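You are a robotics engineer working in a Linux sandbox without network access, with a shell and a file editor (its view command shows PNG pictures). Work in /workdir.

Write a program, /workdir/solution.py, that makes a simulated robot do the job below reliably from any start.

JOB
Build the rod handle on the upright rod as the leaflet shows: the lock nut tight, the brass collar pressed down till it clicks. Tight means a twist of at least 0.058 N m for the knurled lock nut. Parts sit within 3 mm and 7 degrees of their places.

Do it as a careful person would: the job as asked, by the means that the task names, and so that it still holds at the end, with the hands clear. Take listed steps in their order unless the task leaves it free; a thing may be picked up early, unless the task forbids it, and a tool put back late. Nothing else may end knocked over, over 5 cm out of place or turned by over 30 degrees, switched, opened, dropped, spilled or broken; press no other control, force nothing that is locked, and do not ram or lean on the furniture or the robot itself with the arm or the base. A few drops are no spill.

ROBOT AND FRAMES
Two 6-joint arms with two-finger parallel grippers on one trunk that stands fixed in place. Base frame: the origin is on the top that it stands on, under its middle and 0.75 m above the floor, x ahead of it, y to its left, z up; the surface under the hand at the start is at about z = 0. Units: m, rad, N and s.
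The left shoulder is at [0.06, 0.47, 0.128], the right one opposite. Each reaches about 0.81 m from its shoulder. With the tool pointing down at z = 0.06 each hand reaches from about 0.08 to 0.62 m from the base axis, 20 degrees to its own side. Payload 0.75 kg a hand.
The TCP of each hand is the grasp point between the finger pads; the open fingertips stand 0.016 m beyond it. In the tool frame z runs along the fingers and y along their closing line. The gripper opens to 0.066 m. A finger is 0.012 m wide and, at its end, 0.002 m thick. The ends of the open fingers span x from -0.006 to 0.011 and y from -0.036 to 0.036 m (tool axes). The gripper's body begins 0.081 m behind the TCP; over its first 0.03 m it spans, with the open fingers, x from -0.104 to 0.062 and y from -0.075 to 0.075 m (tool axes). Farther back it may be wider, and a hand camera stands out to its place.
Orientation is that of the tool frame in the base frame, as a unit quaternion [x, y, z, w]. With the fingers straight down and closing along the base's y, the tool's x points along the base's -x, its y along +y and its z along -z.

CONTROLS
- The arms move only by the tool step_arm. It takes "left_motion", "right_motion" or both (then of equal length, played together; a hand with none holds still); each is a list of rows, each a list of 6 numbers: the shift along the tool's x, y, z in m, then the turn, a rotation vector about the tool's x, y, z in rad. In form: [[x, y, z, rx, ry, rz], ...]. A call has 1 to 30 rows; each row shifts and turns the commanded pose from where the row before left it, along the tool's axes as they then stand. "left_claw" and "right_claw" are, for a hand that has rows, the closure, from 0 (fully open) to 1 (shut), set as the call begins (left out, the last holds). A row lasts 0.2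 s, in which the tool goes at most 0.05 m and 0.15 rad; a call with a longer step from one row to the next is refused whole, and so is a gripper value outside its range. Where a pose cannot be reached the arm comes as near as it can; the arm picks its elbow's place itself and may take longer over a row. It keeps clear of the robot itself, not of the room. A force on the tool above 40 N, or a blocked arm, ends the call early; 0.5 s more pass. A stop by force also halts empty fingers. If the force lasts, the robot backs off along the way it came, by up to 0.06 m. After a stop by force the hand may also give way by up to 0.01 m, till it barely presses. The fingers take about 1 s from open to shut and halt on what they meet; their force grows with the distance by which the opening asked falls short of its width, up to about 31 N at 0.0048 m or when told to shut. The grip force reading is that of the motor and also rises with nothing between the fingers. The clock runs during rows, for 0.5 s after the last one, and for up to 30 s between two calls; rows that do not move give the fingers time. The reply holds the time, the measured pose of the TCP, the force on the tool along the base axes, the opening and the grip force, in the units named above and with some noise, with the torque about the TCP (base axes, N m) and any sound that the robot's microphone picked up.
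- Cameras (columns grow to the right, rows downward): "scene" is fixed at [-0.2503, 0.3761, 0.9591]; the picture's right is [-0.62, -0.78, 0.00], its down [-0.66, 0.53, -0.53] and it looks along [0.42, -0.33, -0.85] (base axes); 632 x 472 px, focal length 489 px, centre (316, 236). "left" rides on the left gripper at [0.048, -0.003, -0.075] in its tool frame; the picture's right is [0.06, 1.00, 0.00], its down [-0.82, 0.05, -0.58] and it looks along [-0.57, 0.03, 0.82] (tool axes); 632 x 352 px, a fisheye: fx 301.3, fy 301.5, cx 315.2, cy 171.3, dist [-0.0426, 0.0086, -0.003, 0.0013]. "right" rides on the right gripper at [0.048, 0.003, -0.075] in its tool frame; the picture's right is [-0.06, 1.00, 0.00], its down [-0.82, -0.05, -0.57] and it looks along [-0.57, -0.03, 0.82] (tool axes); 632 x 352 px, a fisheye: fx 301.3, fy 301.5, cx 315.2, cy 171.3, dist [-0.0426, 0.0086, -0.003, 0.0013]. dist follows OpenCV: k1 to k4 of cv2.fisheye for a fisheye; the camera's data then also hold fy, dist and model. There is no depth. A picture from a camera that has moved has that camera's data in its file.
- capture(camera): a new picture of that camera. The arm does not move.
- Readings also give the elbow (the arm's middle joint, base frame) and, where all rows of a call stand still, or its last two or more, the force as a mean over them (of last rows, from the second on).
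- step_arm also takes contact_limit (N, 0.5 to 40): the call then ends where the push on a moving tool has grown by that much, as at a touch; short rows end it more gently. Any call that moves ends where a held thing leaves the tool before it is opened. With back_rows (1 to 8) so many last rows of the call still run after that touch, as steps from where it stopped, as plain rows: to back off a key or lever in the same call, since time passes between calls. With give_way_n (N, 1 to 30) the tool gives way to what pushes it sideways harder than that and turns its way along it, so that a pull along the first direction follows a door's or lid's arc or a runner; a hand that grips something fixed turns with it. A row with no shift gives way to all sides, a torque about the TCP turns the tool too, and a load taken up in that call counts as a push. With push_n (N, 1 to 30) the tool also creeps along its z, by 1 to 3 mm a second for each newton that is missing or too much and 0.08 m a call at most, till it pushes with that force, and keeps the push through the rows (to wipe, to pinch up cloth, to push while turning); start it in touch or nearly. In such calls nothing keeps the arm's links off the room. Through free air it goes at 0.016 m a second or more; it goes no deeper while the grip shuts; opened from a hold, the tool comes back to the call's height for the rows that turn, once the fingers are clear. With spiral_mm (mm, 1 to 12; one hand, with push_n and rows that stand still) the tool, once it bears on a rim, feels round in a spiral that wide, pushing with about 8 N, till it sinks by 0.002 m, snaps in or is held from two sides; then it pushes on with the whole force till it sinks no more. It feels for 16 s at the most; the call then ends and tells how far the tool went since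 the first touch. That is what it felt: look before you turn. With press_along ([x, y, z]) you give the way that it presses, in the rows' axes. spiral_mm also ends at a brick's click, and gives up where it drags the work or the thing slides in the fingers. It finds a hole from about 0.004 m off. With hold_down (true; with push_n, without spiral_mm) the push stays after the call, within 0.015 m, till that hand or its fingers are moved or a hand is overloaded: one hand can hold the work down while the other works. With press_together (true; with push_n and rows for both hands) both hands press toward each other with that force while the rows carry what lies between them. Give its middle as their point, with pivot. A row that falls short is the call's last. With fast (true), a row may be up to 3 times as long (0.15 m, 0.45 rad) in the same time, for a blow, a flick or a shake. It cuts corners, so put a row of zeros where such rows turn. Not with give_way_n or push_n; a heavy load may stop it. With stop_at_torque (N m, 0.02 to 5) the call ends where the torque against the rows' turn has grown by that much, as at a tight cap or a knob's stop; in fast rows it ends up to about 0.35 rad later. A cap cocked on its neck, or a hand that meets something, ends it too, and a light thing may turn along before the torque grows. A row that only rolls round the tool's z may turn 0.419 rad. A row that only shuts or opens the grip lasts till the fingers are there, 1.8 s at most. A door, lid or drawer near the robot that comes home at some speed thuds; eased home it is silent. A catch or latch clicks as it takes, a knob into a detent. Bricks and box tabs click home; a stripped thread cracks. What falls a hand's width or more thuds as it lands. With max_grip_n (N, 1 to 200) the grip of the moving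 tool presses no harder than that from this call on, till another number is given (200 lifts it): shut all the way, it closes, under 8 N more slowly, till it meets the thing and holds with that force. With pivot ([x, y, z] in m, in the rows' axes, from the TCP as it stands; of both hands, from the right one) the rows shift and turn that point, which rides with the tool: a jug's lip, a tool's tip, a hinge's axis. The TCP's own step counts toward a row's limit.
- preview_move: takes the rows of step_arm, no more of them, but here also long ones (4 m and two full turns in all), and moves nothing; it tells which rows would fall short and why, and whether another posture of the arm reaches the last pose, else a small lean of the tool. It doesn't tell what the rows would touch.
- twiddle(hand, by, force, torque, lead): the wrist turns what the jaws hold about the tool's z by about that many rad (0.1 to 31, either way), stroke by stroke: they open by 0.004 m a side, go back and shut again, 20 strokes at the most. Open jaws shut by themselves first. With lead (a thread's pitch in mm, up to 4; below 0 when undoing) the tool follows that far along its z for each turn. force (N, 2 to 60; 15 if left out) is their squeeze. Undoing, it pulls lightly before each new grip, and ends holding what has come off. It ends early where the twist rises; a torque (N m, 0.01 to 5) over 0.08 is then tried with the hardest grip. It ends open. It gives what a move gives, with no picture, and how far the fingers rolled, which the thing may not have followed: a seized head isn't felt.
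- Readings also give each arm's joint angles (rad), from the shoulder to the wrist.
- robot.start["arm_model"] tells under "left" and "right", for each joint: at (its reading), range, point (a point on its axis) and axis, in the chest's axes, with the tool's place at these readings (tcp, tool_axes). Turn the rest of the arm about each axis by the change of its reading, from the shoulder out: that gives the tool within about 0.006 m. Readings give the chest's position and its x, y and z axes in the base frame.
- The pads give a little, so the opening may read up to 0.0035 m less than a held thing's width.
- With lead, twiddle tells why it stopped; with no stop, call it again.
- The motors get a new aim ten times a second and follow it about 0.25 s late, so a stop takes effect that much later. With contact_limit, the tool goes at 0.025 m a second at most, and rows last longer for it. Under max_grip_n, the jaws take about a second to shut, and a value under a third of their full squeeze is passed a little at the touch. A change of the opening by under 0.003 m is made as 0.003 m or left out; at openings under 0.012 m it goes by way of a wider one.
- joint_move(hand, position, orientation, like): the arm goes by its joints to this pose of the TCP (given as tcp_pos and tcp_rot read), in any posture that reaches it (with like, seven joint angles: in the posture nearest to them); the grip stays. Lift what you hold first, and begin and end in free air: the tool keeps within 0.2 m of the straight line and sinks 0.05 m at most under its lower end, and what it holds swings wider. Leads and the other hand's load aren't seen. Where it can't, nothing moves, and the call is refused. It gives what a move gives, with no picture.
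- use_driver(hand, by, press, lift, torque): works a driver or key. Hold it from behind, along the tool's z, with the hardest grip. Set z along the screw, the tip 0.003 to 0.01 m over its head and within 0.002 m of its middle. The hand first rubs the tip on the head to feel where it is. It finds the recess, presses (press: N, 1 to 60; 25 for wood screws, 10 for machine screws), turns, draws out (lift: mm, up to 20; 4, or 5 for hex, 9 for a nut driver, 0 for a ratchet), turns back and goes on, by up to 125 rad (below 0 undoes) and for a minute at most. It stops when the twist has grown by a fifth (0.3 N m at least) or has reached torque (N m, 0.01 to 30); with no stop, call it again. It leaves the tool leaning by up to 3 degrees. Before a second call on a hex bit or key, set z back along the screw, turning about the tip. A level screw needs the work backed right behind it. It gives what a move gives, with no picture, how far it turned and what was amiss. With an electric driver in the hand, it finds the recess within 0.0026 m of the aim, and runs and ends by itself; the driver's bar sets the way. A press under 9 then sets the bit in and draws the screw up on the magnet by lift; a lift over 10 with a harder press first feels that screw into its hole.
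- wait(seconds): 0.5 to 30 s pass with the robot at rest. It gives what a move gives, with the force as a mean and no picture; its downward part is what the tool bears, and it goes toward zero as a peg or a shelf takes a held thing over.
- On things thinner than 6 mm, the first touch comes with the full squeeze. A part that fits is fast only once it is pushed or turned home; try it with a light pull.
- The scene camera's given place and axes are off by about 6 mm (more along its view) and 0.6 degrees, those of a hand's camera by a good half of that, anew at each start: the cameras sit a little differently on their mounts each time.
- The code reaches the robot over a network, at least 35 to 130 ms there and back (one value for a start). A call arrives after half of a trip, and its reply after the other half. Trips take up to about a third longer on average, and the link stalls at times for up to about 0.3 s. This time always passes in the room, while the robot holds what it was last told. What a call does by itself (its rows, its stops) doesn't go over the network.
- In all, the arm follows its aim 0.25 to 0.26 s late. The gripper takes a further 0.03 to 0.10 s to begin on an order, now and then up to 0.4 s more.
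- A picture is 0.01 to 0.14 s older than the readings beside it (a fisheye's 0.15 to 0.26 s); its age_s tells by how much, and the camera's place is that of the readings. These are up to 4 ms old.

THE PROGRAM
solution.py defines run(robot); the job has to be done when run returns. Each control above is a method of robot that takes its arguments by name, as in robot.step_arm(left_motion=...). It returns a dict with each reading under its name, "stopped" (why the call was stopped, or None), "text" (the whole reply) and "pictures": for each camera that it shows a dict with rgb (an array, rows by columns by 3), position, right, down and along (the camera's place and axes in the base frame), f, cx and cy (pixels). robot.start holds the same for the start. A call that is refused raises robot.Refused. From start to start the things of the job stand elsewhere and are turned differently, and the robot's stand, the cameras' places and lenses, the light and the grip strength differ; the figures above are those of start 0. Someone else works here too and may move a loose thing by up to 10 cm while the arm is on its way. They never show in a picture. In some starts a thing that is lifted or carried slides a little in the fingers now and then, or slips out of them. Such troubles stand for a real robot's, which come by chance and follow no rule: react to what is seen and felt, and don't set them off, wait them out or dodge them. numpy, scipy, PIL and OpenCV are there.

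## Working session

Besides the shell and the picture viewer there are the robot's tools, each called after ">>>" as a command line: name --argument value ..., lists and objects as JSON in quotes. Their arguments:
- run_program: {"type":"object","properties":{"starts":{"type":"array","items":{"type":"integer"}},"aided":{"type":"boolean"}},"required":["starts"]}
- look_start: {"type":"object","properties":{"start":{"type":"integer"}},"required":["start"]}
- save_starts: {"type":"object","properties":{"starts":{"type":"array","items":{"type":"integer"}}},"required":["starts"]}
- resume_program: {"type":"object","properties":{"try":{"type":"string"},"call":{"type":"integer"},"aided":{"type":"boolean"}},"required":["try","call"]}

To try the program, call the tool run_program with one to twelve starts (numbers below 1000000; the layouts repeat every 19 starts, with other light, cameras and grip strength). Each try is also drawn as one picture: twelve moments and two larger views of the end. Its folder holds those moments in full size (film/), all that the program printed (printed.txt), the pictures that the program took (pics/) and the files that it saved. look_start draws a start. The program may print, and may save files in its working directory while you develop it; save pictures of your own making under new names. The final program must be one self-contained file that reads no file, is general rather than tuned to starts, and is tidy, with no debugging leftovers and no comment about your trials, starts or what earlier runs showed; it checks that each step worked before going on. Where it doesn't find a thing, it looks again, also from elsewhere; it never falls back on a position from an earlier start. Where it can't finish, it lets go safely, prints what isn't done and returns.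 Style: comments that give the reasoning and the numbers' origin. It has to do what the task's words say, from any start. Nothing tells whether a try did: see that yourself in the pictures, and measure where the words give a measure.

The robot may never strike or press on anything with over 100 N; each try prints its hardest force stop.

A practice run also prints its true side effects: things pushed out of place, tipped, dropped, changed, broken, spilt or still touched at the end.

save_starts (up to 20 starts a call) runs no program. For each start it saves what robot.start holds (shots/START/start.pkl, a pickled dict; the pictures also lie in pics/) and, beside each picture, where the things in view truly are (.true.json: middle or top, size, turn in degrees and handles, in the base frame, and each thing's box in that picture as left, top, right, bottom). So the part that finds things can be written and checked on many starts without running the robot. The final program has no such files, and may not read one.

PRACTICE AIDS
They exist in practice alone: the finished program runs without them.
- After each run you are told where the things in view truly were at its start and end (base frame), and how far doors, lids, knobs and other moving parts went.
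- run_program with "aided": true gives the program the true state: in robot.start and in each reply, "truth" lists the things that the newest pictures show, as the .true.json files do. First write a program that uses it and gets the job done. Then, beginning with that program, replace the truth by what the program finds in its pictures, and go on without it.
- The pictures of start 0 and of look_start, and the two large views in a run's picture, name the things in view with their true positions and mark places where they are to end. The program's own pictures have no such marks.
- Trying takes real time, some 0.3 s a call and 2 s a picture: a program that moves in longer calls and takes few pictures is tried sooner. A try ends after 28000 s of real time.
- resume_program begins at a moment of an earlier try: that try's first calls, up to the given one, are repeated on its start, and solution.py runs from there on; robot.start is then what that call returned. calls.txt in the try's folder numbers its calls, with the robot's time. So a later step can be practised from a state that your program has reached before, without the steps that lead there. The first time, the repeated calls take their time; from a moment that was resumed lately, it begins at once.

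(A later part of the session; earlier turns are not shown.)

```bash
        return np.minimum(least, (to_segment(hand, shoulder, elbow) - balls[:, 3] - 0.035).min(1))

    def route(self, arm, goal):
        """Postures to pass on the way to the goal: the shortest free way over a few raised and
        some random ones, testing a leg only when it is needed."""
        nodes = [arm.joints, goal]
        for position, axes in (arm.hand(), arm.hand(goal)):
            nodes += [arm.solve((position + UP * rise, axes)) for rise in (0.04, 0.08, 0.14, 0.22)]
        chance = np.random.default_rng(0)
        for t in chance.uniform(size=120):
            q = nodes[0] + t * (goal - nodes[0]) + chance.normal(size=6) * chance.uniform(0.1, 0.5)
            nodes.append(np.clip(q, JOINT_LOW, JOINT_HIGH))
        nodes = np.array([q for q in nodes if q is not None])
        gaps = self.clearance(arm, nodes, arm.opening)
        keep = (gaps > TRAVEL_GAP) & (arm.hand(nodes)[0][:, 2] < 0.42) | (np.arange(len(nodes)) < 2)
        nodes, gaps = nodes[keep], gaps[keep]
        lever = np.array([0.45, 0.45, 0.4, 0.2, 0.2, 0.1])  # m that the hand goes for a rad
        lengths = norm((nodes[:, None] - nodes) * lever) + 0.02
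        while True:
            total, before = dijkstra(lengths, indices=0, return_predecessors=True)
            if np.isinf(total[1]):
                raise Trouble('there is no free way')
            path = [1]
            while path[0]:
                path.insert(0, before[path[0]])
            for a, b in zip(path, path[1:]):
                t = np.linspace(0, 1, int(lengths[a, b] / 0.008) + 2)
                gap = self.clearance(arm, nodes[a] + np.outer(t, nodes[b] - nodes[a]), arm.opening)
                # Near a tight end of the way, the gap need only widen away from that end.
                needed = np.minimum(gaps[a] + 0.15 * t * lengths[a, b],
                                    gaps[b] + 0.15 * (1 - t) * lengths[a, b]) - 0.004
                if np.any(gap < np.minimum(needed, TRAVEL_GAP)):
                    lengths[a, b] = lengths[b, a] = 0
                    break
            else:
                return nodes[path]

    def travel(self, arm, goal, **options):
        """Takes the arm to the posture, round everything."""
        corners = self.route(arm, goal)
        way = []
        for a, b in zip(corners, corners[1:]):
            # A first small step takes up the joints' play before the leg begins.
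            way += [a + (b - a) * 0.02, b]
        arm.follow(way, **options)


LEAFLET_WIDTH, LEAFLET_HEIGHT, LEAFLET_LEAN = 0.42, 0.265, np.radians(22)


def to_leaflet(points, leaflet):
    """Distance to the wedge that the standing leaflet fills."""
    foot, back = leaflet
    d = points - foot
    return np.max([d @ (UP * np.sin(LEAFLET_LEAN) - back * np.cos(LEAFLET_LEAN)),
                   abs(d @ np.cross(UP, back)) - LEAFLET_WIDTH / 2,
                   d[..., 2] - LEAFLET_HEIGHT], axis=0)

E
cat > dev/rec.py <<'E'

# ---- development only ----
import pickle, time, traceback, zlib
np.set_printoptions(suppress=True, linewidth=200, precision=4)
LOG = []
T0 = time.time()
class Rec:
    def __init__(s, robot):
        s._r = robot; s.start = robot.start; s.Refused = robot.Refused; s.truth = robot.start.get('truth'); s.n = 0; s.t = 0
    def __getattr__(s, name):
        def call(**kw):
            r = getattr(s._r, name)(**kw); s.n += 1; s.t = r.get('time', s.t)
            if name == 'capture' and r.get('truth'): s.truth = r['truth']
            LOG.append(dict(call=name, kw=kw, n=s.n, r={k: v for k, v in r.items() if k != 'pictures'}))
            ex = [l for l in r['text'].split('\n') if not l.startswith(('left_', 'right_', 'time', 'chest', 'right joints', 'left joints', 'taken'))]
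            if ex: dbg('   >>', name, ex)
            return r
        return call
DBG = open('debug.txt', 'w')
REC = None
def dbg(*a):
    print(f'[{REC.n} {REC.t:.0f}s {time.time()-T0:.0f}r]', *a, file=DBG, flush=True)
_look = Arm.look
def look(self, bare_from, doubt=0.0015, picture=None):
    if picture is None: picture = self.snap()
    before = self.camera_model(self.joints, self.errors)
    v = _look(self, bare_from, doubt, picture)
    v.n = REC.n
    LOG.append(dict(call='view', n=REC.n, arm=self.name, picture=picture, pose=v.pose, before=before, free=np.packbits(v.free), truth=REC.truth, held=self.held and (self.held.kind, self.held.centre, self.held.axis),
                    hand=self.hand(), joints=self.joints, opening=self.opening, top=bare_from, base=self.base, coh=self.camera_on_hand, matches=v.matches))
    dbg('   look', self.name, 'matches', v.matches, 'corr', ((v.pose[0] - before[0]) * 1e3).round(1), np.degrees(rotation_vector(v.pose[1] @ before[1].T)).round(2))
    return v
Arm.look = look
_run = run
def run(robot):
    global REC
    REC = Rec(robot)
    try: _run(REC)
    finally: pickle.dump(LOG, open('log.pkl', 'wb'))
E
cat > dev/e3.py <<'E'

NAMES={s.name:k for k,s in SHAPES.items()}
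def true_parts(truth,y0):
    return [(Part(NAMES[t['name']],np.array(t['centre'])-[0.183,y0,0],UP.copy()),t) for t in truth if t['name'] in NAMES]
def view_pose(arm,eye,heading,lean):
    axes=leaning(heading,lean); return (np.array(eye)-axes@arm.camera_on_hand[0],axes)
def run(robot):
    y0=0; D=np.radians
    base=inverse(find_bench(robot.start['pictures']['scene'])); dbg(base)
    room=Room(base); arms=[Arm(robot,n,base) for n in('left','right')]
    room.loose=[p for p,t in true_parts(robot.truth,y0)]; room.leaflet=(np.array([0.19,-0.27,0]),np.array([1.,0,0]))
    for a in arms:
        p,R=a.hand(); a.park=a.solve((np.array([0.08,a.side*0.47,0.3]),leaning(np.pi,0)))
        room.travel(a,a.park)
    for a in arms:
        for k,(eye,hd,ln) in enumerate([((0.02,0.06,0.40),110,42),((0.02,0.1,0.38),180,35),((0.02,0.26,0.3),190,35),((0.04,0.15,0.25),150,35),((0.0,0.2,0.2),100,50)]):
            room.travel(a,a.solve(view_pose(a,np.array(eye)*[1,a.side,1],-a.side*D(hd),D(ln))))
            pic=a.snap()
            if k==0:
                a.camera_on_hand=locate_on_hand([View(p,a.mount) for p in(pic,robot.start['pictures'][a.name])],a.opening); dbg('coh',a.camera_on_hand[0])
            a.look(room.top,[0.015,0.008,0.005,0.003,0.003][k],pic)
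        dbg((a.errors*1e3).round(1))
        room.travel(a,a.park)
    last=None
    for kind in ORDER[:9]:
        part=[p for p in room.loose if p.kind==kind][0]
        a=arms[0] if part.centre[1]>0 else arms[1]
        if last is not None and last is not a: room.travel(last,last.park)
        last=a; op=2*part.shape.radius+0.02; best=None
        for hd in D(np.arange(0,360,10)):
            R=leaning(hd,D(45)); f=np.array([np.cos(hd),np.sin(hd),0])
            low=part.foot+UP*(0.045 if kind=='seat' else 0.002)+f*0.003
            g=(low-R@np.array(FINGER_TIP_LOW),R); hov=(g[0]+UP*0.045,R)
            way=a.line(hov,g,0.015)
            if way is None or a.solve(hov) is None: continue
            c=room.clearance(a,way,op,spare=part).min(); c2=room.clearance(a,way,op,False,spare=part).min()
            sc=min(c,0.002)*5+min(c2,0.01)-0.002*abs(way[0][3:]-[0.6,1.1,2.1]).sum()
            if best is None or sc>best[0]: best=(sc,g,hov,c,c2,hd)
        sc,g,hov,c,c2,hd=best; dbg('PICK',kind,part.centre,a.name,np.degrees(hd),c,c2)
        room.travel(a,a.solve(hov),**{a.name+'_claw':1-op/0.066}); dbg('err',(a.hand()[0]-hov[0])*1e3)
        a.look(room.top)
        mid=(g[0]+UP*0.015,g[1]); a.glide(mid); dbg('err',(a.hand()[0]-mid[0])*1e3); a.look(room.top)
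        dbg(a.settle(mid,0*UP,np.array([1.5,1.5,3])/1e3))
        a.glide(g,0.005); dbg('err',(a.hand()[0]-g[0])*1e3); dbg(a.settle(g,0*UP,np.array([1.,1.,1])/1e3),(a.hand()[0]-g[0])*1e3)
        a.grip(0); dbg('open',a.opening,a.reply[a.name+'_gripper_force'],(a.hand()[0]-g[0])*1e3)
        a.held=part.moved(inverse(a.hand())); a.held.centre[1]=0; room.loose.remove(part)
        a.glide(hov); a.look(room.top)
        def rep(tag):
            e=a.held.moved(a.hand()); tp=[x for x in true_parts(robot.truth,y0) if x[0].kind==kind]
            if tp:
                p,t=min(tp,key=lambda x:norm(x[0].centre-e.centre)); dbg(tag,'est',e.centre,'true',p.centre,t['tilt'],'F',a.reply[a.name+'_ft_force'])
        rep('lifted')
        R=leaning(-a.side*D(110),D(45)); R=swing(R@a.held.axis,UP)@R; f=unit(R[:,2]*[1,1,0])
        at=lambda z,back=0:(UP*z-f*back-R@a.held.foot,R)
        room.travel(a,a.solve(at(ROD_TOP+0.02,0.035))); a.look(room.top); rep('near')
        a.glide(at(ROD_TOP+0.008,0.026)); a.look(room.top); rep('near2')
        a.glide(at(ROD_TOP+0.006),0.008); dbg('foot',a.held.moved(a.hand()).foot)
        dbg(a.settle(at(ROD_TOP+0.003),a.held.foot,np.array([.5,.5,1.5])/1e3),a.held.moved(a.hand()).foot); a.look(room.top); rep('over')
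        a.glide(at(ROD_TOP-0.012),0.003); dbg('foot',a.held.moved(a.hand()).foot); a.look(room.top); rep('in')
        n=len(ORDER)-len(room.loose)
        z=ROD_TOP-0.06 if n<=2 else room.top+0.003
        a.glide(at(z),0.01); dbg('foot',a.held.moved(a.hand()).foot); a.look(room.top); rep('down')
        if kind in('hood','nut'):
            dbg(a.settle(at(room.top+0.003),a.held.foot,np.array([.4,.4,1.5])/1e3),a.held.moved(a.hand()).foot)
            a.glide(at(room.top-0.008),0.003); dbg('foot',a.held.moved(a.hand()).foot); a.look(room.top); rep('on seat')
        a.grip(op); held=a.held; a.held=None
        p,R=a.hand(); a.glide((p-f*0.04+UP*0.02,R)); a.look(room.top)
        robot.capture(camera='scene')
        dbg('STACK',[(p.kind,p.centre,t['tilt'],t['foot_top_z']) for p,t in true_parts(robot.truth,y0) if norm(p.centre[:2])<0.02][-2:])
        if kind not in('hood','nut'): room.top+=part.shape.height
E
cat src/10_base.py src/20_view.py src/40_arm.py src/50_room.py dev/e3.py dev/rec.py > solution.py
cat > dev/t1.py <<'E'
import pickle,json,time
for f in ('10_base','20_view','40_arm','50_room'): exec(open(f'src/{f}.py').read())
np.set_printoptions(suppress=True,precision=4,linewidth=200)
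for s in range(19):
    st=pickle.load(open(f'shots/{s}/start.pkl','rb')); t=time.time(); b=find_bench(st['pictures']['scene']); print(s,b[0],np.degrees(rotation_vector(b[1]))[2].round(),end=' | ')
print()
for s in (9,18):
    class R: start=pickle.load(open(f'shots/{s}/start.pkl','rb'))
    base=inverse(find_bench(R.start['pictures']['scene']))
    L=pickle.load(open(f'runs/006_start{s}/log.pkl','rb'))
    for h in ('left','right'):
        a=Arm(R,h,base); E=[e for e in L if e['kind']=='cap' and e['cam']==h]; E=[E[16]]+E[:16]; out=[]; t=time.time()
        for k,e in enumerate(E):
            a.read(e['state']); pic=e['r']['pictures'][h]
            if k==0: a.camera_on_hand=locate_on_hand([View(p,a.mount) for p in(pic,R.start['pictures'][a.name])],a.opening)
            b=a.camera_model(a.joints,a.errors); v=a.look(FLANGE_TOP,[0.015,0.008,0.005,0.003,0.003,0.002][min(k,5)],pic)
            out.append((v.matches,round(float(norm(v.pose[0]-b[0]))*1e3,1)))
        print(out,time.time()-t,(a.errors*1e3).round(1),(a.camera_on_hand[0]-a.mount[0])*1e3, a.solve(a.hand())-a.joints)
E
python3 dev/t1.py
```

```text
0 [0.176 0.002 0.   ] 0.0 | 1 [0.174 0.002 0.   ] 0.0 | 2 [0.176 0.002 0.   ] 0.0 | 3 [ 0.186 -0.006  0.   ] 0.0 | 4 [ 0.18  -0.084  0.   ] 0.0 | 5 [ 0.188 -0.04   0.   ] 0.0 | 6 [0.182 0.01  0.   ] 0.0 | 7 [0.18  0.008 0.   ] 0.0 | 8 [0.166 0.004 0.   ] 0.0 | 9 [0.186 0.014 0.   ] 0.0 | 10 [ 0.196 -0.112  0.   ] 0.0 | 11 [ 0.186 -0.01   0.   ] 0.0 | 12 [0.184 0.042 0.   ] 0.0 | 13 [ 0.182 -0.086  0.   ] 0.0 | 14 [ 0.192 -0.052  0.   ] 0.0 | 15 [ 0.182 -0.012  0.   ] 0.0 | 16 [ 0.16  -0.098  0.   ] 0.0 | 17 [ 0.188 -0.092  0.   ] 0.0 | 18 [0.178 0.002 0.   ] 0.0 | 
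[(369, 16.8), (370, 7.9), (429, 2.4), (319, 3.0), (535, 2.5), (482, 1.0), (495, 1.4), (194, 0.5), (285, 0.7), (479, 0.9), (412, 0.6), (294, 1.2), (411, 1.0), (487, 1.1), (376, 0.2), (375, 0.4), (413, 0.6)] 0.8621876239776611 [-7.3 -5.5  4.2 27.3 29.5 -7.1  0.  -1.5 -3.9  4.   4.7 -0.  10.6 15.2  0.2 -3.3 -3.6  6.8 -1.   5.1  0.5] [-3.305  -3.5036  7.1979] [ 0. -0. -0.  0.  0.  0.]
[(380, 11.7), (94, 3.6), (316, 3.5), (413, 1.6), (397, 0.3), (164, 0.5), (415, 0.7), (463, 0.7), (437, 0.9), (177, 1.0), (251, 0.3), (374, 0.3), (418, 0.6), (220, 0.7), (183, 0.6), (384, 0.5), (199, 0.4)] 0.7514932155609131 [-5.5 -0.6  2.1 20.5 19.6 29.4  0.  -1.1 -3.5 -0.4 -0.5 -0.   7.  12.6  1.3 -2.5 -0.8 -4.5 -1.4  1.1  0.7] [-2.2391 -0.7793 -3.8681] [ 0. -0.  0.  0.  0.  0.]
[(402, 9.8), (480, 6.7), (385, 0.8), (335, 1.4), (504, 0.8), (449, 0.7), (490, 0.7), (208, 0.6), (291, 0.7), (463, 0.6), (429, 0.9), (316, 0.4), (394, 0.3), (517, 0.4), (372, 0.5), (372, 0.6), (401, 0.6)] 0.7842202186584473 [-17.6   0.9   2.7  50.4  -1.4  -9.   -0.   -0.5   7.1 -32.2   2.5  -0.   -4.8   5.1   1.2  -3.4   0.2  -1.4  -4.4  -1.9   0.2] [-4.2206  0.8643 -0.2482] [ 0.  0. -0.  0. -0.  0.]
[(400, 4.4), (112, 3.4), (370, 5.6), (420, 0.4), (401, 0.6), (200, 0.9), (398, 1.0), (490, 0.4), (429, 1.4), (191, 1.0), (293, 0.6), (383, 0.7), (486, 0.9), (234, 0.1), (331, 1.0), (382, 0.8), (265, 0.7)] 0.8186814785003662 [-15.4   0.6  -5.9  51.   -5.2 -53.1   0.   -5.6  -4.    2.8  -2.    0.   -7.1  -0.    0.5  -9.4   1.6   3.5  -1.    2.8  -1.2] [-8.4721  1.5585  4.007 ] [ 0. -0. -0.  0. -0.  0.]
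```

```bash
cd /workdir && ls && wc -l src/* dev/* && cat src/10_base.py src/20_view.py
```

```text
dev
pics
runs
shots
solution.py
src
start0
v
  164 src/10_base.py
  267 src/20_view.py
  231 src/40_arm.py
  133 src/50_room.py
   41 dev/a2.py
   22 dev/a3.py
   48 dev/a4.py
   29 dev/e1.py
   29 dev/e2.py
   70 dev/e3.py
   93 dev/kin.py
   12 dev/mont.py
   14 dev/plot.py
   39 dev/rec.py
   18 dev/t1.py
   88 dev/vis0.py
 1298 total
"""Builds the fishing-rod handle on the upright rod, as the leaflet shows.

The arms read their own pose too coarsely for a 9 mm rod, so each hand's camera is first
located against the work board, the stand and the rod, and a model of the arm's errors is fitted
to that. Each part is then found, looked at closely, taken with a leaning hand (so that the rod
passes in front of the gripper), measured in the fingers, threaded, led down and checked.

All places are in the bench frame: its origin is on the table under the rod, z is up and y runs
along the board. Units are m, rad, N and s. A pose is a pair (position, rotation matrix).
"""
from dataclasses import dataclass

import cv2
import numpy as np
from scipy import ndimage
from scipy.optimize import least_squares
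from scipy.sparse.csgraph import dijkstra
from scipy.spatial.transform import Rotation

# ---------------------------------------------------------------------------------------------
# The kit. Sizes are measured in calibrated hand-camera pictures.
# ---------------------------------------------------------------------------------------------

# The leaflet's steps 2 to 13.
ORDER = ['rubber', 'pale', 'pale', 'dark', 'pale', 'dark', 'seat', 'hood', 'nut',
         'dark', 'pale', 'cone', 'collar']


class Shape:
    """A turned body: its outline as (height, radius) from the foot up, and its bore, in mm."""

    def __init__(self, name, outline_mm, bore_mm):
        self.name = name
        self.profile = np.array(outline_mm, float) / 1000
        self.bore = bore_mm / 1000
        self.height = self.profile[-1, 0]
        self.radius = self.profile[:, 1].max()
        self.profile[:, 0] -= self.height / 2  # heights count from the middle
        self.reversible = np.allclose(self.profile[:, 1], self.profile[::-1, 1])


SHAPES = {
    'rubber': Shape('rubber butt ring', [(0, 15.5), (12, 15.5)], 5.0),
    'pale': Shape('pale cork ring', [(0, 15), (12.7, 15)], 5.0),
    'dark': Shape('dark cork ring', [(0, 15), (12.7, 15)], 5.0),
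    'seat': Shape('reel seat', [(0, 13.5), (15, 13.5), (15, 11.5), (39, 11.5), (39, 9.5),
                                (66, 9.5)], 5.0),
    'hood': Shape('sliding hood', [(0, 13.5), (14, 13.5)], 10.0),
    'nut': Shape('knurled lock nut', [(0, 14), (11, 14)], 10.0),
    'cone': Shape('cork nose cone', [(0, 15), (8, 15), (20, 9)], 5.0),
    'collar': Shape('brass collar', [(0, 9), (9, 9)], 4.8),
}

BOARD = (0.120, 0.290, 0.010)    # half sizes along x and y, and the height of the top
STAND = (0.0541, 0.0691, 0.026)  # the same for the red plate, inside its 1 mm bevel
FLANGE_TOP = 0.034               # where the first part comes to rest
ROD_TOP, ROD_RADIUS = 0.239, 0.0045
TAPER, TIP_RADIUS = 0.0045, 0.0024

UP = np.array([0.0, 0.0, 1.0])


class Trouble(Exception):
    """A step did not work; it may be tried again."""


# ---------------------------------------------------------------------------------------------
# Geometry
# ---------------------------------------------------------------------------------------------

def norm(v):
    return np.linalg.norm(v, axis=-1)


def unit(v):
    v = np.asarray(v, float)
    return v / (norm(v)[..., None] + 1e-12)


def angle_between(a, b):
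    return np.arccos(np.clip(unit(a) @ unit(b), -1, 1))


def rotation(vector):
    return Rotation.from_rotvec(vector).as_matrix()


def rotation_vector(matrix):
    return Rotation.from_matrix(matrix).as_rotvec()


def about(axis, angle):
    """Rotation matrices about the coordinate axis 0, 1 or 2."""
    i, j = (axis + 1) % 3, (axis + 2) % 3
    m = np.zeros(np.shape(angle) + (3, 3))
    m[..., axis, axis] = 1
    m[..., i, i] = m[..., j, j] = np.cos(angle)
    m[..., j, i], m[..., i, j] = np.sin(angle), -np.sin(angle)
    return m


def frame_on(axis):
    """A rotation whose z is the given axis."""
    z = unit(axis)
    y = unit(np.cross(z, [1, 0, 0] if abs(z[0]) < 0.8 else [0, 1, 0]))
    return np.c_[np.cross(y, z), y, z]


def swing(a, b):
    """The shortest rotation that takes direction a to b."""
    return rotation(unit(np.cross(a, b)) * angle_between(a, b))


def leaning(heading, lean):
    """A hand that points toward the heading, `lean` off straight down, its camera on top."""
    return about(2, heading) @ about(1, -lean) @ about(0, np.pi)


def compose(a, b):
    return a[0] + a[1] @ b[0], a[1] @ b[1]


def inverse(a):
    return -a[1].T @ a[0], a[1].T


def nudged(pose, step):
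    """The pose shifted by step[:3] and turned about its own origin by step[3:]."""
    return pose[0] + step[:3], rotation(step[3:]) @ pose[1]


def ground_height(points):
    """The height of the table, board or stand under the points."""
    height = np.zeros(np.shape(points)[:-1])
    for half_x, half_y, top in (BOARD, STAND):
        height[(abs(points[..., 0]) < half_x) & (abs(points[..., 1]) < half_y)] = top
    return height


@dataclass(eq=False)
class Part:
    """A part's middle and axis (foot to top), and how well a picture bore that out (0 to 1)."""
    kind: str
    centre: np.ndarray
    axis: np.ndarray
    score: float = 0.0

    @property
    def shape(self):
        return SHAPES[self.kind]

    @property
    def foot(self):
        return self.centre - self.axis * self.shape.height / 2

    def moved(self, pose):
        return Part(self.kind, pose[0] + pose[1] @ self.centre, pose[1] @ self.axis, self.score)

    def rims(self):
        """Points round each corner of the outline."""
        a = np.linspace(0, 2 * np.pi, 24, endpoint=False)
        local = [np.c_[r * np.cos(a), r * np.sin(a), h + 0 * a] for h, r in self.shape.profile]
        return self.centre + np.vstack(local) @ frame_on(self.axis).T


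# ---------------------------------------------------------------------------------------------
# Pictures, and fitting known outlines to them
# ---------------------------------------------------------------------------------------------

def sample(image, pixels):
    """The image at fractional (column, row) places."""
    grid = pixels.reshape(-1, pixels.shape[-2], 2).astype(np.float32)
    values = cv2.remap(image, grid, None, cv2.INTER_LINEAR, borderMode=cv2.BORDER_REPLICATE)
    return values.reshape(pixels.shape[:-1] + image.shape[2:])


class View:
    """A picture with its lens and its camera's pose (axes: right, down, along)."""

    def __init__(self, picture, pose):
        self.pose = pose
        self.focal = np.array([picture['f'], picture.get('fy', picture['f'])])
        self.middle = np.array([picture['cx'], picture['cy']])
        self.fisheye = picture.get('dist')
        self.image = cv2.GaussianBlur(np.asarray(picture['rgb'], np.float32), (0, 0), 0.7)
        # In logarithms light and colour cast are mere offsets; the 12 calms the grain in the dark.
        self.log = np.log(self.image + 12)
        self.free = np.zeros(self.image.shape[:2], np.uint8)  # 0 where the view is blocked
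        self.free[2:-2, 2:-2] = 1

    def _stretch(self, angle):
        return 1 + sum(k * angle ** (2 * i + 2) for i, k in enumerate(self.fisheye))

    def project(self, points, pose=None):
        position, axes = pose or self.pose
        p = (points - position) @ axes
        if self.fisheye is None:
            return p[..., :2] / p[..., 2:] * self.focal + self.middle
        angle = np.arctan2(norm(p[..., :2]), p[..., 2])[..., None]
        return unit(p[..., :2]) * angle * self._stretch(angle) * self.focal + self.middle

    def on_plane(self, pixels, height):
        """Where the pixels' rays meet a level plane."""
        x = (np.asarray(pixels, float) - self.middle) / self.focal
        radius = norm(x)[..., None]
        angle = np.arctan(radius)
        if self.fisheye is not None:
            for _ in range(6):
                angle = radius / self._stretch(angle)
        ray = np.concatenate([unit(x) * np.sin(angle), np.cos(angle)], -1) @ self.pose[1].T
        return self.pose[0] + ray * (height - self.pose[0][2]) / np.minimum(ray[..., 2:], -1e-3)

    def scale_at(self, point):
        """Pixels per metre."""
        return self.focal[0] / norm(point - self.pose[0])

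    def sees(self, pixels):
        return sample(self.free, pixels) > 0

    def silhouette(self, points, border=0):
        """A mask of the hull of the points, `border` pixels wider."""
        hull = cv2.convexHull(np.round(self.project(points)).astype(np.int32))
        mask = cv2.fillConvexPoly(np.zeros_like(self.free), hull, 1)
        return cv2.polylines(mask, [hull], True, 1, 2 * border + 1) > 0

    def across(self, points, tangents):
        """The pixels of points on edges, and the edges' normals in the picture."""
        pixels = self.project(points)
        along = self.project(points + 2e-4 * tangents) - pixels
        return pixels, unit(np.c_[-along[:, 1], along[:, 0]])

    def nearest_edges(self, pixels, normals, reach, strength=None):
        """Looks along each normal for a strong, near edge. Gives its pixel and its strength."""
        offsets = np.arange(-reach - 0.5, reach + 0.6, 0.5)
        line = pixels[:, None] + normals[:, None] * offsets[:, None]
        half = normals[:, None] / 2
        if strength is None:
            g = norm(sample(self.image, line + half) - sample(self.image, line - half))
        else:
            g = strength(line, half)
        peaks = g[:, 1:-1] * ((g[:, 1:-1] >= g[:, 2:]) & (g[:, 1:-1] > g[:, :-2]))
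        i = np.arange(len(pixels))
        k = (peaks * np.exp(-(offsets[1:-1] / reach) ** 2)).argmax(1) + 1
        vertex = (g[i, k - 1] - g[i, k + 1]) / (2 * (g[i, k - 1] + g[i, k + 1]) - 4 * g[i, k] - 1e-6)
        found = pixels + normals * (offsets[k] + 0.5 * np.clip(vertex, -1, 1))[:, None]
        return found, peaks[i, k - 1] * self.sees(found) * self.sees(pixels)


EDGE = 4.0  # grey levels per pixel; the cameras' grain stays below this


def fit_step(pixels_of, found, normals, tolerance, prior):
    """A robust least-squares step that brings model edges onto found ones.

    pixels_of(step) gives the model's pixels and prior(step) the other residuals, in standard
    deviations. Returns the step and the information that the edges alone give about it."""
    def misses(step):
        return ((pixels_of(step) - found) * normals).sum(1) / tolerance

    zero = np.zeros(6)
    miss, pull = misses(zero), prior(zero)
    slope = np.array([misses(e) - miss for e in np.eye(6) * 1e-6]).T / 1e-6
    pull_slope = np.array([prior(e) - pull for e in np.eye(6) * 1e-6]).T / 1e-6
    step = zero
    for softness in (9, 4, 1, 1, 1):
        weighted = slope.T / (1 + (miss + slope @ step) ** 2 / softness)
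        step = -np.linalg.solve(weighted @ slope + pull_slope.T @ pull_slope,
                                weighted @ miss + pull_slope.T @ pull)
    return step, weighted @ slope


def visible(profile, bore, eye, points):
    """Which points on a turned body the body itself does not hide (all in its own frame)."""
    way = points[:, None] + unit(eye - points)[:, None] * np.geomspace(4e-4, 0.1, 22)[:, None]
    radius = norm(way[..., :2])
    wall = np.interp(way[..., 2], profile[:, 0], profile[:, 1], 0, 0)
    return ~((radius < wall - 2e-5) & (radius > bore + 2e-5)).any(1)


def turned_edges(profile, bore, eye, spacing):
    """Points and tangents of the rims and flanks that an eye sees of a turned body."""
    points, tangents = [], []
    mouths = [(profile[0, 0], bore), (profile[-1, 0], bore)] if bore else []
    for h, r in list(profile) + mouths:
        a = np.linspace(0, 2 * np.pi, max(10, int(2 * np.pi * r / spacing)), endpoint=False)
        points.append(np.c_[r * np.cos(a), r * np.sin(a), h + 0 * a])
        tangents.append(np.c_[-np.sin(a), np.cos(a), 0 * a])
    aside = norm(eye[:2]) + 1e-9
    for (h0, r0), (h1, r1) in zip(profile, profile[1:]):
        if h1 == h0:
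            continue
        grazing = (r0 + (r1 - r0) / (h1 - h0) * (eye[2] - h0)) / aside
        if abs(grazing) > 0.97:
            continue
        count = max(1, int((h1 - h0) * aside / norm(eye - UP * (h0 + h1) / 2) / spacing))
        for a in np.arctan2(eye[1], eye[0]) + np.array([-1, 1]) * np.arccos(grazing):
            out = np.array([np.cos(a), np.sin(a), 0])
            low, run = out * r0 + UP * h0, out * (r1 - r0) + UP * (h1 - h0)
            points.append(low + run * (np.arange(count)[:, None] + 0.5) / count)
            tangents.append(np.tile(unit(run), (count, 1)))
    points, tangents = np.vstack(points), np.vstack(tangents)
    seen = visible(profile, bore, eye, points)
    return points[seen], tangents[seen]


def plate_edges(plate, spacing):
    """Points round the top of the board or the stand, and their outward directions."""
    points, outward = [], []
    for axis, sign in ((0, 1), (0, -1), (1, 1), (1, -1)):
        run = np.arange(0.008 - plate[1 - axis], plate[1 - axis] - 0.007, spacing)[:, None]
        out = np.eye(3)[axis] * sign
        points.append(out * plate[axis] + np.eye(3)[1 - axis] * run + UP * plate[2])
        outward.append(np.tile(out, (len(run), 1)))
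    return np.vstack(points), np.vstack(outward)


def bench_edges(view, reach, bare_from):
    """Matches of the board's, the stand's and the rod's edges: points, pixels and normals."""
    warmth = view.log[..., 0] - view.log[..., 2]
    red = view.image[..., 0]
    eye = view.pose[0]
    matches = []
    # Outward, the blue board gives way to the warmer table and the red stand to the blue board.
    for plate, spacing, sign, least in ((BOARD, 0.005, 1, 0.2), (STAND, 0.003, -1, 0.5)):
        points, outward = plate_edges(plate, spacing)
        if plate is BOARD and reach < 10:  # its dark flank blurs the edges that face the camera
            averted = ((eye - points) * outward).sum(1) < 0
            points, outward = points[averted], outward[averted]

        def strength(line, half):
            change = sample(warmth, line + 8 * half) - sample(warmth, line - 8 * half)
            step = sample(red, line + half) - sample(red, line - half)
            return np.maximum(sign * step, 0) * (sign * change > least)

        pixels, normals = view.across(points, np.cross(UP, outward))
        matches.append((points, normals, *view.nearest_edges(pixels, normals, reach, strength)))
    if reach < 10 and bare_from < ROD_TOP - 2 * TAPER:
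        rod = np.array([(bare_from, ROD_RADIUS), (ROD_TOP - TAPER, ROD_RADIUS),
                        (ROD_TOP, TIP_RADIUS)])
        points, tangents = turned_edges(rod, 0, eye, 0.0008)
        keep = (points[:, 2] > ROD_TOP - 0.04) | (np.arange(len(points)) % 3 == 0)
        keep &= points[:, 2] > bare_from + 0.002
        pixels, normals = view.across(points[keep], tangents[keep])
        matches.append((points[keep], normals, *view.nearest_edges(pixels, normals, reach)))
    points, normals, found, strengths = (np.concatenate(m) for m in zip(*matches))
    good = strengths > EDGE
    return points[good], found[good], normals[good]


def locate_camera(view, doubt, bare_from):
    """Corrects the view's pose against the bench. `doubt` is how far off (m) it may be; its
    turn may be off by 3 rad per metre of that. Returns the edges' information and number."""
    guess = view.pose
    spread = np.repeat([doubt, 3 * doubt], 3)
    for reach in [r for r in (50, 35, 22, 12) if r < doubt * 4000] + [8, 6, 4, 2.5, 2]:
        points, found, normals = bench_edges(view, reach, bare_from)
        so_far = np.r_[view.pose[0] - guess[0], rotation_vector(view.pose[1] @ guess[1].T)]
        # Neighbouring edge points err alike, so the guess counts three times as sure as it is.
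        step, information = fit_step(lambda s: view.project(points, nudged(view.pose, s)), found,
                                     normals, reach / 4, lambda s: 3 * (so_far + s) / spread)
        view.pose = nudged(view.pose, step)
    on_edge = abs(((view.project(points) - found) * normals).sum(1)) < 0.8
    return information / 9, int(on_edge.sum())


# A finger in the hand's frame, with y counted outward from its gripping face (from the hand
# cameras' pictures; the task gives the tip's z): the corners of its blade and of its knuckle.
FINGER_BACK, FINGER_TIP_TOP = (0.0199, 0.0121, -0.0309), (0.0081, 0.0, 0.016)
FINGER_TIP_LOW, FINGER_BELLY = (-0.0022, 0.0, 0.016), (-0.0116, 0.0, -0.0409)
FINGER_BLADE = [FINGER_BACK, FINGER_TIP_TOP, FINGER_TIP_LOW, FINGER_BELLY, (-0.016, 0, -0.065),
                (0.024, 0.016, -0.045), (0.02, 0, -0.065)]
FINGER_KNUCKLE = [(0.024, 0, -0.043), (0.0305, 0, -0.05), (0.0305, 0.02, -0.05),
                  (0.02, 0.03, -0.075), (-0.016, 0, -0.065), (0, 0.02, -0.085)]


def finger_points(corners, opening, side):
    return (np.array(corners) + [0, opening / 2, 0]) * [1, side, 1]


def locate_on_hand(views, opening):
    """The camera's place in the hand's frame, from the dark outline of the open fingers.
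    The views come with the camera's nominal pose in that frame."""
    points, tangents = [], []
    for side in (-1, 1):
        corners = finger_points(FINGER_BLADE[:4], opening, side)
        for a, b, count in zip(corners, corners[1:], (20, 12, 20)):
            points.append(a + (b - a) * np.linspace(0.1, 0.9, count)[:, None])
            tangents.append(np.tile(unit(b - a) * side, (count, 1)))
    points, tangents = np.vstack(points), np.vstack(tangents)
    view = views[0]
    view.image = np.mean([v.image for v in views], axis=0)  # only the fingers stay sharp
    grey = np.log(cv2.GaussianBlur(view.image.mean(2), (0, 0), 1.3) + 15)
    normals = view.across(points, tangents)[1]
    # The mounts are off by about 3 mm along each axis; search four times that.
    shifts = np.stack(np.meshgrid(*[np.arange(-12, 13) / 1000] * 3), -1).reshape(-1, 3)
    pixels = view.project(points - shifts[:, None])
    contrast = sample(grey, pixels + 2.5 * normals) - sample(grey, pixels - 2.5 * normals)
    view.pose = (view.pose[0] + shifts[np.clip(contrast, -0.4, 0.4).mean(1).argmax()], view.pose[1])
    for reach in (4, 3, 2):
        pixels, normals = view.across(points, tangents)
        found = view.nearest_edges(pixels, normals, reach)[0]
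        step = fit_step(lambda s: view.project(points, nudged(view.pose, s)), found, normals,
                        reach / 4, lambda s: s / np.repeat([0.003, 1e-5], 3))[0]
        view.pose = nudged(view.pose, step)
    return view.pose


def find_bench(picture):
    """The bench's pose in the robot's base frame, to about 1 cm, from the scene camera."""
    axes = np.c_[picture['right'], picture['down'], picture['along']]
    view = View(picture, (np.array(picture['position']), axes))
    cell = 0.002
    x, y = np.meshgrid(np.arange(-0.05, 0.55, cell), np.arange(-0.6, 0.6, cell), indexing='ij')
    places = np.stack([x, y, 0 * x + STAND[2]], -1)
    top_down = sample(view.log, view.project(places))
    warmth = top_down[..., 0] - top_down[..., 2]
    redness = top_down[..., 0] - top_down[..., 1]
    # The stand is the rectangle of its size that is redder and warmer than what borders it.
    u, v = np.meshgrid(*[np.arange(-55, 56) * cell] * 2, indexing='ij')
    best = (0.0, None)
    for turn in np.radians(np.arange(-30, 31, 2)):
        local = np.stack([u, v, 0 * u], -1) @ about(2, turn)
        beyond = np.maximum(abs(local[..., 0]) - STAND[0], abs(local[..., 1]) - STAND[1])
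        inner, outer = (beyond < 0) & (beyond > -0.02), (beyond > 0) & (beyond < 0.02)
        fit = cv2.filter2D(warmth + redness, -1, inner / inner.sum() - outer / outer.sum())
        i = np.unravel_index(fit.argmax(), fit.shape)
        best = max(best, (fit[i], (places[i] * [1, 1, 0], about(2, turn))), key=lambda b: b[0])
    if best[0] < 0.8:  # the stand scores about 2
        raise Trouble('the rod stand is not in view')
    return best[1]
```

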